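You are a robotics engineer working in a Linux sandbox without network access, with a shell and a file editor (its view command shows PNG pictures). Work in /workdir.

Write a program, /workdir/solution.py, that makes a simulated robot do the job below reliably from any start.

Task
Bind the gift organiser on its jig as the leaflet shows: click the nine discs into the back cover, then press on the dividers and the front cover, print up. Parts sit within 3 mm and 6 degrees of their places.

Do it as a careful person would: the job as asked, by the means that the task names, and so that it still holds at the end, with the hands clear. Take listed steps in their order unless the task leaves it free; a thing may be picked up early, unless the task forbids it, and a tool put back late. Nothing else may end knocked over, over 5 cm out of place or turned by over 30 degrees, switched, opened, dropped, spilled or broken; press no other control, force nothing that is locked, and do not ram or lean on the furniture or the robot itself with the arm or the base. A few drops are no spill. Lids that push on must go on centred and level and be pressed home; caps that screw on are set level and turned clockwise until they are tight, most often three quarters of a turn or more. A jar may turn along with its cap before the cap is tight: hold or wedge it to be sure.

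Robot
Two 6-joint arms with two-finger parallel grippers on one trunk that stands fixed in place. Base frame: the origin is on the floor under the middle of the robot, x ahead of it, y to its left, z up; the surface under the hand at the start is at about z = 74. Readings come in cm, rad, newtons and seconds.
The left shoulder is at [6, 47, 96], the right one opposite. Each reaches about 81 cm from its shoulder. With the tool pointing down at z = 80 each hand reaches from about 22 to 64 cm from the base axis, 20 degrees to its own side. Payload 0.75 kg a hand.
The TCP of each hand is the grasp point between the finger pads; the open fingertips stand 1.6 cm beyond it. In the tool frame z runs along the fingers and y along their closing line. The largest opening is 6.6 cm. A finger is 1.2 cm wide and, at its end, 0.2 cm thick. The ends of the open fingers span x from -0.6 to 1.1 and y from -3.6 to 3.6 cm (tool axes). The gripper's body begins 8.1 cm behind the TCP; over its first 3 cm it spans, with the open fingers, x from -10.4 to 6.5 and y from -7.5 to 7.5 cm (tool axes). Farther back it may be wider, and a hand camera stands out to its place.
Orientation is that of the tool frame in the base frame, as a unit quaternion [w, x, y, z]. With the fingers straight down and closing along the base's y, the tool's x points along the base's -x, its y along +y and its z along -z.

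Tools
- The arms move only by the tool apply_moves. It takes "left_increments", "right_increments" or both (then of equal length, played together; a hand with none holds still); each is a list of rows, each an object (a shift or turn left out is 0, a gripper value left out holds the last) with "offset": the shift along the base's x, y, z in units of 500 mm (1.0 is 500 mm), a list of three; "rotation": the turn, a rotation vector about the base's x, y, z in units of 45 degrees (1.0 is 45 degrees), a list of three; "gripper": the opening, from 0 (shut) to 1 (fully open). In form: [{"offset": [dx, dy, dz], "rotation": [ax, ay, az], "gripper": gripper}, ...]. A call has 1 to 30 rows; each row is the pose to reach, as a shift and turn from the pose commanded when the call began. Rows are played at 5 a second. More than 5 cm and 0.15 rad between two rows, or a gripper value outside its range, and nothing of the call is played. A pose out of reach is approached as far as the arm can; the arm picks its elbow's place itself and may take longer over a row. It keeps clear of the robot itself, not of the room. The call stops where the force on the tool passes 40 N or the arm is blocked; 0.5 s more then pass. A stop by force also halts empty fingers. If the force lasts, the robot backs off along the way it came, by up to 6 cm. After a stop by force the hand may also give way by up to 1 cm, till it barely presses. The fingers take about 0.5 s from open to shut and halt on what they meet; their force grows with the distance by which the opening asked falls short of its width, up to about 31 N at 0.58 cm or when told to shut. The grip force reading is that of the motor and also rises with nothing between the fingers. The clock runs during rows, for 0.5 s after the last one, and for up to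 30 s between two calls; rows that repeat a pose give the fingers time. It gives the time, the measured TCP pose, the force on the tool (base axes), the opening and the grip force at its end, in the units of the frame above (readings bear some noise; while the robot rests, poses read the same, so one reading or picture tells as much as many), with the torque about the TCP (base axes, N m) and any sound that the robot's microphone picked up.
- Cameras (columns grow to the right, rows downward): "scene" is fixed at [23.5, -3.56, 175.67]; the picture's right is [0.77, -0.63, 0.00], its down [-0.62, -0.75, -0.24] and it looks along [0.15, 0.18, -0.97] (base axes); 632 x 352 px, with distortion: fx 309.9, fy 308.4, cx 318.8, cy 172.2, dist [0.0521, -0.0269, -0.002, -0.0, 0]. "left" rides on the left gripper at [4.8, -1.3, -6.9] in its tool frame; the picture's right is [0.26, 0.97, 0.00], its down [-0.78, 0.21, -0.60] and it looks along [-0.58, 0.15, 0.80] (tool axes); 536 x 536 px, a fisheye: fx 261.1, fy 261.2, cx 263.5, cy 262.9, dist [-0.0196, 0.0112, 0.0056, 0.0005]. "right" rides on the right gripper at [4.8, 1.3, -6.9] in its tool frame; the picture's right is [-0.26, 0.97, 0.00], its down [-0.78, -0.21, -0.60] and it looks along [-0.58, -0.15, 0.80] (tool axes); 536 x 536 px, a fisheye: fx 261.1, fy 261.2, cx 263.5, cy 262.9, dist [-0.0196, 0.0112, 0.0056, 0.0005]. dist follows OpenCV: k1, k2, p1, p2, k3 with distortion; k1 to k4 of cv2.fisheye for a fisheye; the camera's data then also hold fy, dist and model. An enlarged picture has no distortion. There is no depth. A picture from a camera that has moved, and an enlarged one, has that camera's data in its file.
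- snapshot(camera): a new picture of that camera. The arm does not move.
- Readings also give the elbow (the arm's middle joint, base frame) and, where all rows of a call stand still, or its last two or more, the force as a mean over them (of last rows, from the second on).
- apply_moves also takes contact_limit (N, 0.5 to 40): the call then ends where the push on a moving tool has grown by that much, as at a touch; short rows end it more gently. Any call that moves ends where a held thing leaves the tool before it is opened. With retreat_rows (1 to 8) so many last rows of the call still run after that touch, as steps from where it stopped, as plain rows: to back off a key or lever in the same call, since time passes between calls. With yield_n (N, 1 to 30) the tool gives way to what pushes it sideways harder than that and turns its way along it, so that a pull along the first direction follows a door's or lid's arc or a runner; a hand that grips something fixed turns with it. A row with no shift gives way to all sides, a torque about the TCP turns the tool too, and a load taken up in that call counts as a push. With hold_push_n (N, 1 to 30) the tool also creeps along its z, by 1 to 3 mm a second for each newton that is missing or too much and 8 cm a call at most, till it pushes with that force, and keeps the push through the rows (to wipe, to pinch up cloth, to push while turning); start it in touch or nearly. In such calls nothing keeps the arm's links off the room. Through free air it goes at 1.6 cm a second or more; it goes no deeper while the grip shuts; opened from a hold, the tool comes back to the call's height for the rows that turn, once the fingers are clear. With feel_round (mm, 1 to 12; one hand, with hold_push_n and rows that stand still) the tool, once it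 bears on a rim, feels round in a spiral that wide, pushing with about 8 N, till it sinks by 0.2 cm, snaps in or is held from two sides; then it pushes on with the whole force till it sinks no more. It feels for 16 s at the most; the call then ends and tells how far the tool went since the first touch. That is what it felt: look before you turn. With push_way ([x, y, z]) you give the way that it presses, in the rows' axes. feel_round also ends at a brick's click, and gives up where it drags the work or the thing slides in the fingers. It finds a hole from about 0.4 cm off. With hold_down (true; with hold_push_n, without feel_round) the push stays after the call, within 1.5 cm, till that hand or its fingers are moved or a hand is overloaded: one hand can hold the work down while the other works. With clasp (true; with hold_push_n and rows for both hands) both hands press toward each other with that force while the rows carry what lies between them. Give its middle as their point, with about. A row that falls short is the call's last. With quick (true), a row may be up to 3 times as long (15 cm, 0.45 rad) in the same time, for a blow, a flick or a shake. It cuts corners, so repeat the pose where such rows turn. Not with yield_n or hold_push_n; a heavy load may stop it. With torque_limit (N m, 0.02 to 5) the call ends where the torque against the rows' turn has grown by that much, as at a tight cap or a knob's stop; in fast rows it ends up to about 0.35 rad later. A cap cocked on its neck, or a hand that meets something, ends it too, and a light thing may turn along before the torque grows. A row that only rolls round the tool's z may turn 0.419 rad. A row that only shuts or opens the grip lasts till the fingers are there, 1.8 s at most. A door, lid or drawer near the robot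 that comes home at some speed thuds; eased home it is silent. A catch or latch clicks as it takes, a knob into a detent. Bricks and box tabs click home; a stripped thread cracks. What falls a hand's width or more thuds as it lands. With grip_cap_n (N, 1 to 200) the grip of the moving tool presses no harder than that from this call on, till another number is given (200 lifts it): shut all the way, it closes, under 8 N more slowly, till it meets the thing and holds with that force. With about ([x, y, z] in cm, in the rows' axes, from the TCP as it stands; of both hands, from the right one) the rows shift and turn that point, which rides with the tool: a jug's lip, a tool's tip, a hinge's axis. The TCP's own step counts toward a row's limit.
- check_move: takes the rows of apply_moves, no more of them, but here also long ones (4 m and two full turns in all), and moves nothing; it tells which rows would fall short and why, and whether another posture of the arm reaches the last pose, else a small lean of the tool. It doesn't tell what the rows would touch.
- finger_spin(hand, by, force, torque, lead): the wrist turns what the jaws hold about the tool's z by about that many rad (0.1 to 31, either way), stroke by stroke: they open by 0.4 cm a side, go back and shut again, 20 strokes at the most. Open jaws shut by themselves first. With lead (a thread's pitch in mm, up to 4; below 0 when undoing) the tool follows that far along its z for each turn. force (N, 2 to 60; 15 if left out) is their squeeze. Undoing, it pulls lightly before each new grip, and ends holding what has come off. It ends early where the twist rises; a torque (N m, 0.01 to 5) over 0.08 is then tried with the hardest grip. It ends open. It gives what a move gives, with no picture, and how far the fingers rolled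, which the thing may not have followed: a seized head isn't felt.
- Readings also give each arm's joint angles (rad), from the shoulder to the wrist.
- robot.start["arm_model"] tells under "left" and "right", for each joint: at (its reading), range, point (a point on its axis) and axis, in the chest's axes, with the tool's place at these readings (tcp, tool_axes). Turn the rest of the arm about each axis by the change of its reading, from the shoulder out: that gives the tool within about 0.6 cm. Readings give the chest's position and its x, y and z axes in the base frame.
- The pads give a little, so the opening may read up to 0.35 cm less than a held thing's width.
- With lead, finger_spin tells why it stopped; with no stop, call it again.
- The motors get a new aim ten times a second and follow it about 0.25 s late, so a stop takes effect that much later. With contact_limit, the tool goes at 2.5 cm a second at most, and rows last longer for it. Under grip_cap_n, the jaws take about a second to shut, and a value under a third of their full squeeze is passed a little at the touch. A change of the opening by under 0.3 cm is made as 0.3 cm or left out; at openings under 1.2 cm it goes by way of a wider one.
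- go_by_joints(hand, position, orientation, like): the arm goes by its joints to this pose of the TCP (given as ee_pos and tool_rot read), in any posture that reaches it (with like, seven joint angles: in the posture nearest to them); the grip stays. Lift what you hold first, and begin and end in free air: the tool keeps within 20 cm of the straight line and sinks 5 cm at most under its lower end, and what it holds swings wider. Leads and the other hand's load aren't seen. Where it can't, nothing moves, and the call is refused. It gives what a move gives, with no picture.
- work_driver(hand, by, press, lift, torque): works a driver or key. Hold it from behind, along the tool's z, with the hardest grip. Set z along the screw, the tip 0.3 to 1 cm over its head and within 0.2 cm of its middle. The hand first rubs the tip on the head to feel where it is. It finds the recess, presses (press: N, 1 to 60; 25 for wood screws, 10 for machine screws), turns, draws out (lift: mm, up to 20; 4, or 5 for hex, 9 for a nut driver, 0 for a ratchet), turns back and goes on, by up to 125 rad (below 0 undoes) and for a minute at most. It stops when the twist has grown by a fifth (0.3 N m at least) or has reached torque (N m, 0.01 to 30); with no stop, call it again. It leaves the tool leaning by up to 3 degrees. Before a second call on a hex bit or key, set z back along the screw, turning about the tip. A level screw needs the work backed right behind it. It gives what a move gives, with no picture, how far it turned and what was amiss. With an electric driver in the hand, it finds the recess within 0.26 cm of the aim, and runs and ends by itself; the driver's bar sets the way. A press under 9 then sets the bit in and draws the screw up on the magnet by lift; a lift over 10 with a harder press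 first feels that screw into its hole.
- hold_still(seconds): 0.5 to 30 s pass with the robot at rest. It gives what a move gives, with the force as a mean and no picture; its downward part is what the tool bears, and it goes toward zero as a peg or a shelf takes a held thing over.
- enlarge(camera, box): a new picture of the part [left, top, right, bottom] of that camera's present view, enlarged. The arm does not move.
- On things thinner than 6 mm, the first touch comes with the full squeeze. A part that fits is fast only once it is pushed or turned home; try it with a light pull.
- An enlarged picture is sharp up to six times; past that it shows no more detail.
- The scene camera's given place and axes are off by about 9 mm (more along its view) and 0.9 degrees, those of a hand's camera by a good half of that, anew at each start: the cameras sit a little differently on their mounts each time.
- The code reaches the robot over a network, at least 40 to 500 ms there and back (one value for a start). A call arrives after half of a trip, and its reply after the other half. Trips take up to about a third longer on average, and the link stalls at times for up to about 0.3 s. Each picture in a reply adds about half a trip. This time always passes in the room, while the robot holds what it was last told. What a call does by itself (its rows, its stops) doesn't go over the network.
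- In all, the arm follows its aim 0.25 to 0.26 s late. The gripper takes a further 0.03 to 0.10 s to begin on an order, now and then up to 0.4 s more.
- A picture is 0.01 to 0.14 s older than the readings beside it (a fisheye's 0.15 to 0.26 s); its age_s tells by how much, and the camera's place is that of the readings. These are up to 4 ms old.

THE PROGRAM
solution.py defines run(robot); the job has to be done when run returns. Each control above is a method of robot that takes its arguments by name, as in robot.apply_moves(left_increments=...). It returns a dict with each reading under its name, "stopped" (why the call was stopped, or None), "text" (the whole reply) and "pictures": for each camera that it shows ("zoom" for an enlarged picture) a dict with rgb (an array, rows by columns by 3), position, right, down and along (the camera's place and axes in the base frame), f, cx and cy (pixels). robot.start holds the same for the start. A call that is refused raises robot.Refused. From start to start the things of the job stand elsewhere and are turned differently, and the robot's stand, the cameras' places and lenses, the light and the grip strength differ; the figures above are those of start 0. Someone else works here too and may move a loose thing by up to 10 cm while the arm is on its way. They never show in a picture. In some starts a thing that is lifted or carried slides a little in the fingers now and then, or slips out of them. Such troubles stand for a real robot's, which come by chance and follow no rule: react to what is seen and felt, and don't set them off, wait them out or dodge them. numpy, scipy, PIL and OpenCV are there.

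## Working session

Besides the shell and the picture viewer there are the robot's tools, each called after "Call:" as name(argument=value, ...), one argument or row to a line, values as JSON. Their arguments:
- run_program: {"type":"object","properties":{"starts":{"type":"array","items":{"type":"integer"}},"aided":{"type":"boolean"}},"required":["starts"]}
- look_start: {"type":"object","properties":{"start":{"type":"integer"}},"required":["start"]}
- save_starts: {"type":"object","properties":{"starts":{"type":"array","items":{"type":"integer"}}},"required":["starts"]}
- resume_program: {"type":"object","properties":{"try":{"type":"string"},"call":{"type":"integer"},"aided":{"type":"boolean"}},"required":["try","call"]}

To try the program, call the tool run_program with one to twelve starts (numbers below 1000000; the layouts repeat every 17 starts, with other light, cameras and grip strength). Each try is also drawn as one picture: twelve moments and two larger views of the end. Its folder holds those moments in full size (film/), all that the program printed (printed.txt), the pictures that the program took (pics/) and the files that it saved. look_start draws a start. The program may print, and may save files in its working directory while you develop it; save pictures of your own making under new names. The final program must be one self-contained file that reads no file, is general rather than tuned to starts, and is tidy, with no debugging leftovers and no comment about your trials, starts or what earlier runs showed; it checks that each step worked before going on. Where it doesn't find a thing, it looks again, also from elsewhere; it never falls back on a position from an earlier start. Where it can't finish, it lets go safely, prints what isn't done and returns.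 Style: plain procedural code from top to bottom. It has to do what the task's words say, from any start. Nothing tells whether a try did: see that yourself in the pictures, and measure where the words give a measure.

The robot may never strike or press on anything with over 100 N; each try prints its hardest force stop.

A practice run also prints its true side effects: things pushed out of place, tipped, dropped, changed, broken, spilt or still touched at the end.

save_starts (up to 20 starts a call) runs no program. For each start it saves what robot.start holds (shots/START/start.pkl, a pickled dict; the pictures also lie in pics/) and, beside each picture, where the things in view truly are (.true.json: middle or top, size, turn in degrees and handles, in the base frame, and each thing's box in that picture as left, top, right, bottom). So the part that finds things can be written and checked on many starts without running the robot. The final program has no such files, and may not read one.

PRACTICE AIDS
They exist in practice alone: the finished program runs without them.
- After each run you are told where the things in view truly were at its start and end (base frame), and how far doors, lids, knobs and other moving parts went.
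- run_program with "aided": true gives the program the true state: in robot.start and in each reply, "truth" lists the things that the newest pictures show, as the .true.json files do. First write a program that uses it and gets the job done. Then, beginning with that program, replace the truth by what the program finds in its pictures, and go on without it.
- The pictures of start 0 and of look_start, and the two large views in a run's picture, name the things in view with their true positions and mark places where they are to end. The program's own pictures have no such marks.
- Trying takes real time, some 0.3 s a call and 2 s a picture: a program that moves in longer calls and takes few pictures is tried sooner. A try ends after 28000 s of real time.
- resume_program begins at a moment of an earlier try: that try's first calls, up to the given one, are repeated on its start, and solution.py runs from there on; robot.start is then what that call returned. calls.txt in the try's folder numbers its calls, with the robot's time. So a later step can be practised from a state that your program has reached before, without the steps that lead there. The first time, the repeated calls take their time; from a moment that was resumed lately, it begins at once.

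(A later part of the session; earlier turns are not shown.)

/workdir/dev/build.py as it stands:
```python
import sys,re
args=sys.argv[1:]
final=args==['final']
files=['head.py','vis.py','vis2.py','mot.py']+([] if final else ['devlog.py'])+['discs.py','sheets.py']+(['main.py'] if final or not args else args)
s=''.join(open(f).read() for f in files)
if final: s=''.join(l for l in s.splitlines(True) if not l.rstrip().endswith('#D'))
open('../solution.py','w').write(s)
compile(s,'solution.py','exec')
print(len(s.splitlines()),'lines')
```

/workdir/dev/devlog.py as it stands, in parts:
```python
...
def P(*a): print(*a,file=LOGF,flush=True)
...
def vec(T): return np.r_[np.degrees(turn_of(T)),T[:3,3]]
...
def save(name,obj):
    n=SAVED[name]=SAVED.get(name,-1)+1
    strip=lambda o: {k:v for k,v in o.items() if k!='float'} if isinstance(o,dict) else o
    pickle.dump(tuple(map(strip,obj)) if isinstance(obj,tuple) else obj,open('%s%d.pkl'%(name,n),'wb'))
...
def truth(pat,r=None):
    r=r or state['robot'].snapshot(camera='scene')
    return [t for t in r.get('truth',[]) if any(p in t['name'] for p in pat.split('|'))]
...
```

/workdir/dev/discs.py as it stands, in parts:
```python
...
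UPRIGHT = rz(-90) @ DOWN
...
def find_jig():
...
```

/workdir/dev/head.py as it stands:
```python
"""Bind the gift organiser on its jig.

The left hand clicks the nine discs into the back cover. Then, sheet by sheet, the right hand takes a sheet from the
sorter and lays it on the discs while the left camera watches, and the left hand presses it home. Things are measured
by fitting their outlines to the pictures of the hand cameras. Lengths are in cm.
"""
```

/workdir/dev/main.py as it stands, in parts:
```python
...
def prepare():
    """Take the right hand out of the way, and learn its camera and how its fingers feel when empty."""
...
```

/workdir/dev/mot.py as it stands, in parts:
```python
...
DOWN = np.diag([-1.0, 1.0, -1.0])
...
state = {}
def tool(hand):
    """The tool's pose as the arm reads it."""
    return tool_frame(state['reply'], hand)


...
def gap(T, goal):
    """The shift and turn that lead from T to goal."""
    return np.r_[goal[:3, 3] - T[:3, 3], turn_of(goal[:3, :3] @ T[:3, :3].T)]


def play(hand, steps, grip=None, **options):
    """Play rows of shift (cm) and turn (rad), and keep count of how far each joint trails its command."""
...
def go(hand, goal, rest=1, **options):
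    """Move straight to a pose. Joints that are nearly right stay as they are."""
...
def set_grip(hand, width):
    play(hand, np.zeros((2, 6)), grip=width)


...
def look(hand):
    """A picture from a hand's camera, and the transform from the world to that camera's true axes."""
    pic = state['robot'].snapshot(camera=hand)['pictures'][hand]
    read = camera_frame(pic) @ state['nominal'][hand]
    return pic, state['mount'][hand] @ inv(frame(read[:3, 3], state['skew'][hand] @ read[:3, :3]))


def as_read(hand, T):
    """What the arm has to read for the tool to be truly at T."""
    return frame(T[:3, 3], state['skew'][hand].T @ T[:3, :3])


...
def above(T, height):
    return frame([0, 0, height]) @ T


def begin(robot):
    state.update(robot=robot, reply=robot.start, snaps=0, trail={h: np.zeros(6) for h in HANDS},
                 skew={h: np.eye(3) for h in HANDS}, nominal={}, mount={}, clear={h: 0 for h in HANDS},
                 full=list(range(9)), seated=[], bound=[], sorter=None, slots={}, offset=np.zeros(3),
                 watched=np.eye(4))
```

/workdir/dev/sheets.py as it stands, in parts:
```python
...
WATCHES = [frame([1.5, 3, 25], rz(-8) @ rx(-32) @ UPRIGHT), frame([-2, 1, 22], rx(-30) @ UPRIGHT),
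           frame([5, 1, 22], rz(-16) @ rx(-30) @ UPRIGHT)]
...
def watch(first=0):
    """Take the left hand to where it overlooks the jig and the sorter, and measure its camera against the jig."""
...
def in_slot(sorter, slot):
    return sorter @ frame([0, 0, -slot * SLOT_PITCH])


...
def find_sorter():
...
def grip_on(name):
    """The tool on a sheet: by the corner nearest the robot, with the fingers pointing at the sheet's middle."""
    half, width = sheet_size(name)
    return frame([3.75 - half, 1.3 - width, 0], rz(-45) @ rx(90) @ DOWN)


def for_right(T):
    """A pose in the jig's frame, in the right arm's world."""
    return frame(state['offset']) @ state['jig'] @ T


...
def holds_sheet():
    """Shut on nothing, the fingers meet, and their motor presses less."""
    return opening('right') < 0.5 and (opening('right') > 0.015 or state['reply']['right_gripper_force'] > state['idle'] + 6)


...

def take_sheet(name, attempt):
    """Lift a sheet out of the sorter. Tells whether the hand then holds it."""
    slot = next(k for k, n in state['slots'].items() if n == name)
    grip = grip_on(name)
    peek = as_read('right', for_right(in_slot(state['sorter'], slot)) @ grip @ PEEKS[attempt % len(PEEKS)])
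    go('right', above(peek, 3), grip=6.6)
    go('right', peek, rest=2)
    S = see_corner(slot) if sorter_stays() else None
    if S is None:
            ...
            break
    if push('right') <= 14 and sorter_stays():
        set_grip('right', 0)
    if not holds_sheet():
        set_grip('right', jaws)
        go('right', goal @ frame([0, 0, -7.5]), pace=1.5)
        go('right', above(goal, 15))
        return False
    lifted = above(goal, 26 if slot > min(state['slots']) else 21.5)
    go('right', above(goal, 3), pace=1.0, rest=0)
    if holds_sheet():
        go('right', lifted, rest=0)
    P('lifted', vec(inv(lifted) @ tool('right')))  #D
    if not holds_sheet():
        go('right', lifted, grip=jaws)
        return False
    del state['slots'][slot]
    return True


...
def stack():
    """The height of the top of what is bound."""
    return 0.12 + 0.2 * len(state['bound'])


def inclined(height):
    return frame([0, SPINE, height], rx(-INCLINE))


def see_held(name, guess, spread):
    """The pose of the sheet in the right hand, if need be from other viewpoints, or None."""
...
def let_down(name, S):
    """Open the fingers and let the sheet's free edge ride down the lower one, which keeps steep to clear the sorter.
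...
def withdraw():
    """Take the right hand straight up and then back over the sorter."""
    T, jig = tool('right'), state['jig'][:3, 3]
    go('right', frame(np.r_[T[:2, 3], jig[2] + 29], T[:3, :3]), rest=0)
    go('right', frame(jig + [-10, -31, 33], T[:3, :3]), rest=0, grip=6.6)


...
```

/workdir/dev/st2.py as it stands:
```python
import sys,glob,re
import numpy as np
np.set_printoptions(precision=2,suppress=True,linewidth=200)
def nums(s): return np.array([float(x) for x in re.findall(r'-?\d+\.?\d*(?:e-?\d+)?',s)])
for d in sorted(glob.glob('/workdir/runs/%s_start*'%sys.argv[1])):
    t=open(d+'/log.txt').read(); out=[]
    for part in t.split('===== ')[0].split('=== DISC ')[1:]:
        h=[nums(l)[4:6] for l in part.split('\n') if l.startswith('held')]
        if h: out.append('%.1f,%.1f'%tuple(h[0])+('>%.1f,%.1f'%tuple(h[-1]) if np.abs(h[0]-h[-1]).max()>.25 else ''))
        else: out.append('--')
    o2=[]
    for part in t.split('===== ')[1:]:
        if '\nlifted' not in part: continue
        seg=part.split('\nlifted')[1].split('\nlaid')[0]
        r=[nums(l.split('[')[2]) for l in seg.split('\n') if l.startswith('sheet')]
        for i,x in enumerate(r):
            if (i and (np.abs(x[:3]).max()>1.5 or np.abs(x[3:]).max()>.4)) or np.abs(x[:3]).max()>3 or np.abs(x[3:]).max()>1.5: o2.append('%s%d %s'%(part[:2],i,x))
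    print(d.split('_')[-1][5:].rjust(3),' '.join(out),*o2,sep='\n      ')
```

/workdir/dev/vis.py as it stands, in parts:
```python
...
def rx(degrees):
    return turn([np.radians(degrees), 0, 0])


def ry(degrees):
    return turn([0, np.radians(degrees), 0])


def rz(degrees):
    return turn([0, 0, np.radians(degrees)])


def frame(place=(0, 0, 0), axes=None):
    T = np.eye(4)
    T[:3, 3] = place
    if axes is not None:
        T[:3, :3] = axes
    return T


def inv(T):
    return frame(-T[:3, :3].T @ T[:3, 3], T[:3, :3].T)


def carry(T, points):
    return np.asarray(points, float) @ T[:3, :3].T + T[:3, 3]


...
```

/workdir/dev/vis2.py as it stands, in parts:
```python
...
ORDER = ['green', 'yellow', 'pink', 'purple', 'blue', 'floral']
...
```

View /tmp/a.png

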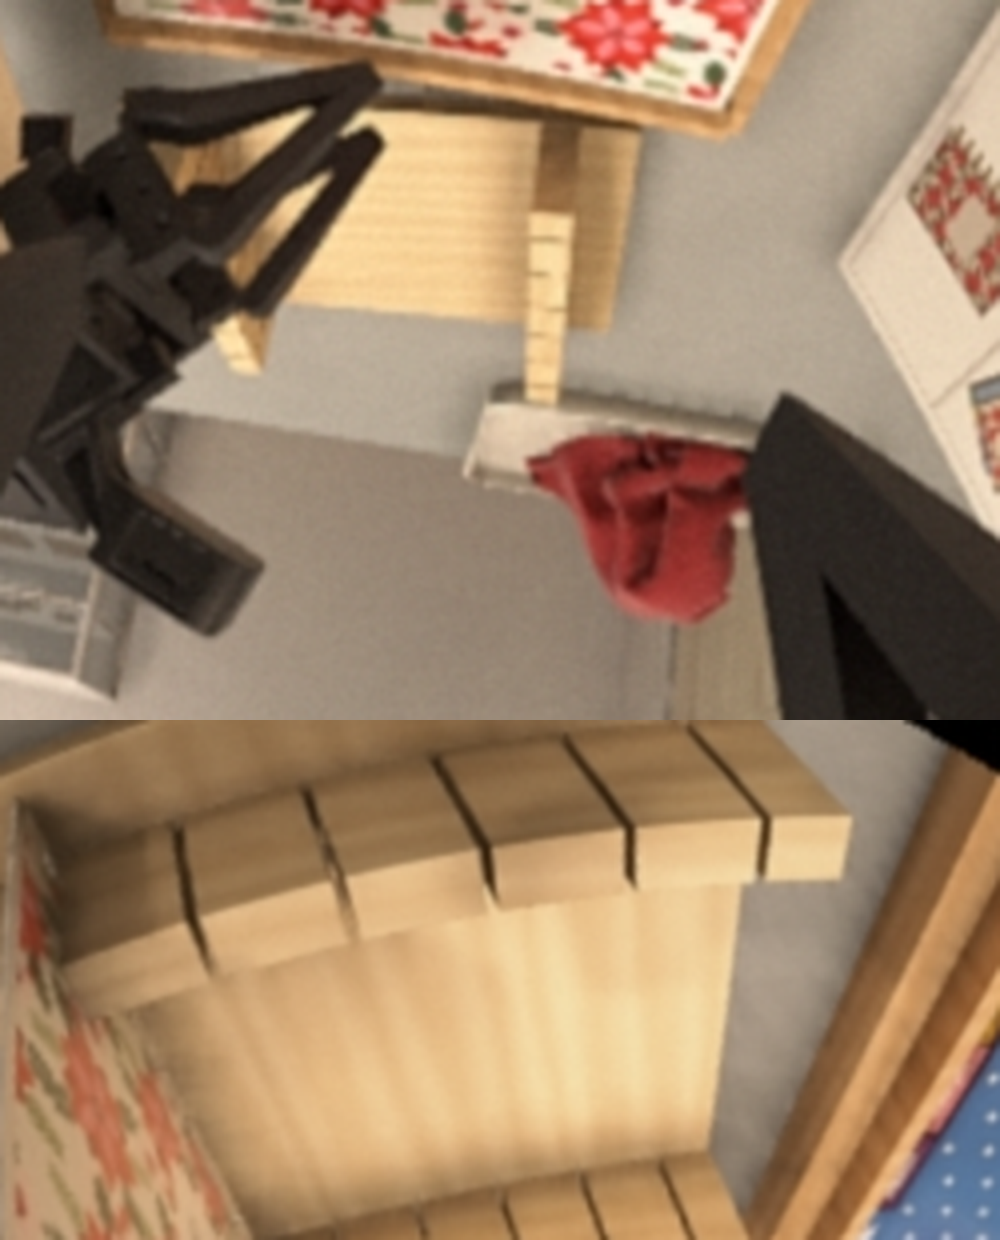

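```bash
cd /workdir/dev && python3 - <<'E'
import glob,re
for d in sorted(glob.glob('/workdir/runs/0[234]*_start*/log.txt')):
    shut={'l':False,'r':False}; n=0
    for l in open(d):
        m=re.match(r'\s+([\d.]+) ([lr]) \[.*?\] (\d+) (g[\d.]+)?.* w ([\d.]+) ([\d.]+)',l)
        if not m: continue
        h=m[2]
        if m[4]: shut[h]=m[4]=='g0.0'; continue
        if shut[h] and float(m[6])<15: print(d[14:30],l[:170].strip())
E
python3 st2.py 042 | cut -c1-200 | head -60
```

```text
032_start172/log 39.4 l [-0.11  0.07  3.65] 2   p [31.77 27.7  83.97] F [-1.2, 1.0, -9.6] w 0.65 0.1
032_start173/log 296.8 l [ 0.79 -0.16  4.08] 5   p [49.97 39.74 79.9 ] F [-1.3, -0.3, -7.8] w 0.62 0.8 stops so far: 1, the hardest at 40 N
042_start189/log 203.1 l [ 0.89 -0.39  4.23] 5   p [45.72 31.09 80.16] F [-2.5, 0.8, -8.6] w 0.59 0.2
042_start196/log 401.3 r [0.19 0.46 4.49] 5   p [ 30.27 -19.5   94.73] F [1.9, -1.6, -9.3] w 0.2 0.1
187
      -0.1,-0.0 -0.2,-0.1 -0.1,-0.1 -0.1,-0.2 -0.1,-0.1 0.1,-0.1 -0.2,-0.1 -0.0,-0.0>0.0,-0.5 -0.2,0.1
188
      -0.1,-0.0 -0.1,0.1 -0.3,-0.0 -0.1,0.1 -0.1,0.0 0.1,-0.0 0.0,-0.1 0.0,0.1 -0.1,0.1
189
      -0.0,-0.2 -0.1,0.1 -0.0,0.1 -0.1,-0.2 -0.0,-0.1 -0.1,0.0 0.0,-0.2 -0.1,0.1 -0.1,0.2
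      pi1 [ 2.13  0.44  0.23 -0.02 -0.45  0.02]
      pi5 [ 2.36  0.22  0.13 -0.01 -0.45 -0.  ]
      pi7 [ 2.31  0.54  0.18 -0.02 -0.41  0.06]
190
      -0.1,-0.2 -0.1,0.0 -0.2,-0.1 -0.3,-0.1 -0.2,-0.0 -0.1,0.3 -0.1,0.2 -0.1,-0.0 -0.1,-0.1
      fl3 [-0.04  0.07  1.6   0.1   0.4   0.  ]
191
      -0.0,-0.0 -0.0,0.0 -0.1,-0.0 -0.1,0.0 -0.1,0.0 -0.0,-0.0 -0.1,-0.0 -0.1,-0.0 0.1,-0.0
192
      0.0,-0.3 -0.0,-0.1 -0.1,0.1 -0.1,-0.1 -0.1,0.0 -0.2,0.2 -0.2,-0.0 -0.0,0.1 0.1,0.1
193
      -0.0,0.0 -0.2,-0.1 -0.2,-0.2 -0.1,0.1 -0.0,-0.2 -0.2,-0.2 -0.1,0.2 -0.1,-0.1 -0.1,-0.4
      gr0 [-2.05 -2.32  1.53 -0.83  2.4  -0.21]
194
      0.0,-0.2 -0.0,-0.1 -0.1,-0.1 -0.1,0.0 -0.2,-0.2 0.0,-0.2 -0.1,0.0 -0.0,-0.1 -0.1,-0.0
      gr0 [-2.75 -0.32  4.31  0.17 -0.1   0.03]
      pi0 [-2.32  0.4   3.63 -0.14  0.06  0.29]
195
      -0.2,0.1 -0.1,0.1 -0.1,0.2 -0.1,-0.2 -0.1,0.0 -0.1,0.0 -0.1,-0.0 -0.1,0.1 0.0,-0.0
196
      -0.1,0.1 -0.2,-0.0 -0.0,-0.0 0.0,-0.1 -0.1,0.0 -0.1,0.1 -0.1,-0.0 -0.1,0.0 -0.2,0.2
      gr0 [-8.2   0.18  9.92 -2.1   2.68 -0.45]
      gr2 [ 1.05  0.5   6.14 -0.12  0.13  0.07]
      gr3 [1.31 0.77 0.3  0.12 0.4  0.47]
      gr4 [ 2.23  0.23  6.02 -0.21  0.01 -0.18]
      gr6 [ 0.4   0.37  5.83 -0.2   0.15 -0.1 ]
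      gr7 [-1.64  0.63 -0.47  0.16 -0.1   0.23]
      gr8 [ 2.17  0.21  6.22 -0.15  0.29 -0.19]
      gr9 [-1.81  0.15 -0.04  0.14 -0.11  0.18]
      gr10 [ 2.31  0.06  6.21 -0.18  0.29 -0.2 ]
      gr11 [1.28 0.73 0.45 0.13 0.39 0.44]
      gr12 [ 2.31  0.06  6.24 -0.17 -0.01 -0.2 ]
      gr14 [ 2.2   0.14  6.57 -0.12  0.24 -0.2 ]
      gr15 [-1.82 -0.07  0.16  0.12 -0.14  0.16]
      gr16 [ 2.33  0.01  6.36 -0.16 -0.02 -0.2 ]
      gr18 [ 0.67  0.56  6.91 -0.04  0.23 -0.02]
      gr19 [1.23 0.78 0.3  0.14 0.39 0.41]
      gr20 [ 2.22  0.19  6.18 -0.16  0.   -0.19]
      gr22 [ 1.01  0.39  6.01 -0.19  0.51  0.08]
      gr24 [ 0.47  0.43  5.7  -0.2   0.17 -0.08]
      gr26 [ 2.26  0.11  6.85 -0.06  0.21 -0.18]
      gr27 [-1.8   0.14 -0.04  0.14 -0.13  0.16]
      gr28 [ 2.3   0.15  6.14 -0.18 -0.01 -0.19]
      gr29 [1.29 0.69 0.49 0.12 0.39 0.44]
      gr30 [ 2.34  0.04  6.3  -0.17  0.29 -0.19]
      gr31 [1.41 0.61 0.55 0.12 0.35 0.43]
      gr32 [ 2.37  0.03  6.51 -0.12  0.27 -0.17]
      gr33 [-1.73  0.17 -0.04  0.13 -0.12  0.19]
      gr34 [ 2.33  0.13  6.17 -0.18  0.28 -0.19]
      gr35 [-1.67  0.33 -0.21  0.15 -0.1   0.23]
      gr36 [ 2.32  0.1   6.22 -0.16  0.29 -0.19]
197
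      -0.1,-0.2 -0.2,-0.5 0.0,-0.1 -0.0,-0.2 -0.1,-0.2 -0.2,-0.0 -0.1,-0.1 -0.1,-0.1 -0.0,-0.4
      pu0 [-0.09 -0.32  4.88  0.81  0.78 -0.54]
```

```bash
cd /workdir/dev && cp sheets.py sheets_042.bak && python3 - <<'E'
s=open('sheets.py').read()
old=s[s.index("    lifted = above(goal, 26 if"):s.index("    del state['slots'][slot]")]
new='''    lift_sheet(S, grip, 26 if slot > min(state['slots']) else 21.5)
    if not holds_sheet():
        return False
'''
s=s.replace(old,new)
s=s.replace('''def take_sheet(name, attempt):''','''def lift_sheet(S, grip, height):
    """Draw the held sheet up out of its slit, and lean it back toward the slope at which it is laid."""
    def raised(h):
        return as_read('right', above(S, h) @ frame(axes=rx(np.clip(2.2 * (h - 5), 0, 7))) @ grip)

    go('right', raised(3), pace=1.0, rest=0)
    if holds_sheet():
        play('right', [gap(tool('right'), raised(h)) for h in np.linspace(3, height, 8)[1:]], **slip())
    P('lifted', vec(inv(raised(height)) @ tool('right')))  #D


def take_sheet(name, attempt):''')
open('sheets.py','w').write(s)
open('e30.py','w').write('''
SLIP=[None]
def slip():
    r=SLIP[0]; SLIP[0]=None
    return {} if r is None else dict(grip=[0]*r+[0.45])

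def quick_lay(name):
    grip=grip_on(name)
    hover = as_read('right', for_right(inclined(7)) @ grip)
    go('right', frame([hover[0, 3], state['jig'][1, 3] - 22, tool('right')[2, 3] - 1], hover[:3, :3]), rest=0)
    go('right', hover, rest=2)
    S=see_held(name, inclined(7), [4, 4, 4, 0.8, 0.8, 0.8])
    if S is None: S=inclined(7)
    G=frame([0,-0.5,0])@inclined(stack()+0.6)
    go('right', for_right(G) @ inv(for_right(S)) @ tool('right'), rest=1, pace=1.5)
    let_down(name,G); set_grip('right',6.6); go('right', frame([0, -1.5, 0.5]) @ tool('right'))
    withdraw(); state['bound'].append(name)

def run(robot):
    begin(robot); prepare(); find_jig()
    rng=np.random.default_rng(int(robot.start['pictures']['scene']['rgb'].astype(int).sum()))
    k=int(rng.choice(6,p=[.25,.2,.2,.15,.1,.1])); row=int(rng.integers(0,5))
    for name in ORDER[:k]:
        assert any(find_sorter() and take_sheet(name,a) for a in range(3))
        quick_lay(name)
    name=ORDER[k]
    SLIP[0]=row
    find_sorter(); take_sheet(name,0)
    print('subject',name,'row',row)
    go('right',above(tool('right'),4),grip=6.6)
    for t in truth(name): print(t)
    slot=next(k for k,n in state['slots'].items() if n==name)
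    mid=carry(for_right(in_slot(state['sorter'],slot)),(0,0,0))
    rs=[]
    for dy in (10,0,-10):
        go('right',frame(mid+[-17,dy,32],rz(-dy*2)@ry(-8)@DOWN),rest=2)
        pic,C=look('right'); pic['eye']=C@for_right(np.eye(4)); rs.append(pic)
    go('right',frame(mid+[-20,-18,32],DOWN))
    ls=[]
    for w in (WATCHES[0],frame([1.5,0,36],rz(-8)@rx(-18)@UPRIGHT),frame([-13,-2,26],rz(14)@rx(-26)@UPRIGHT)):
        WATCHES[0]=w
        pic=watch(); ls.append(pic)
    save('fall',(name,{k:v for k,v in state.items() if k not in('robot','reply')},truth(name),[{k:v for k,v in p.items() if k!='float'} for p in ls+rs if p]))
''')
E
python3 build.py e30.py
```

```text
1399 lines
```

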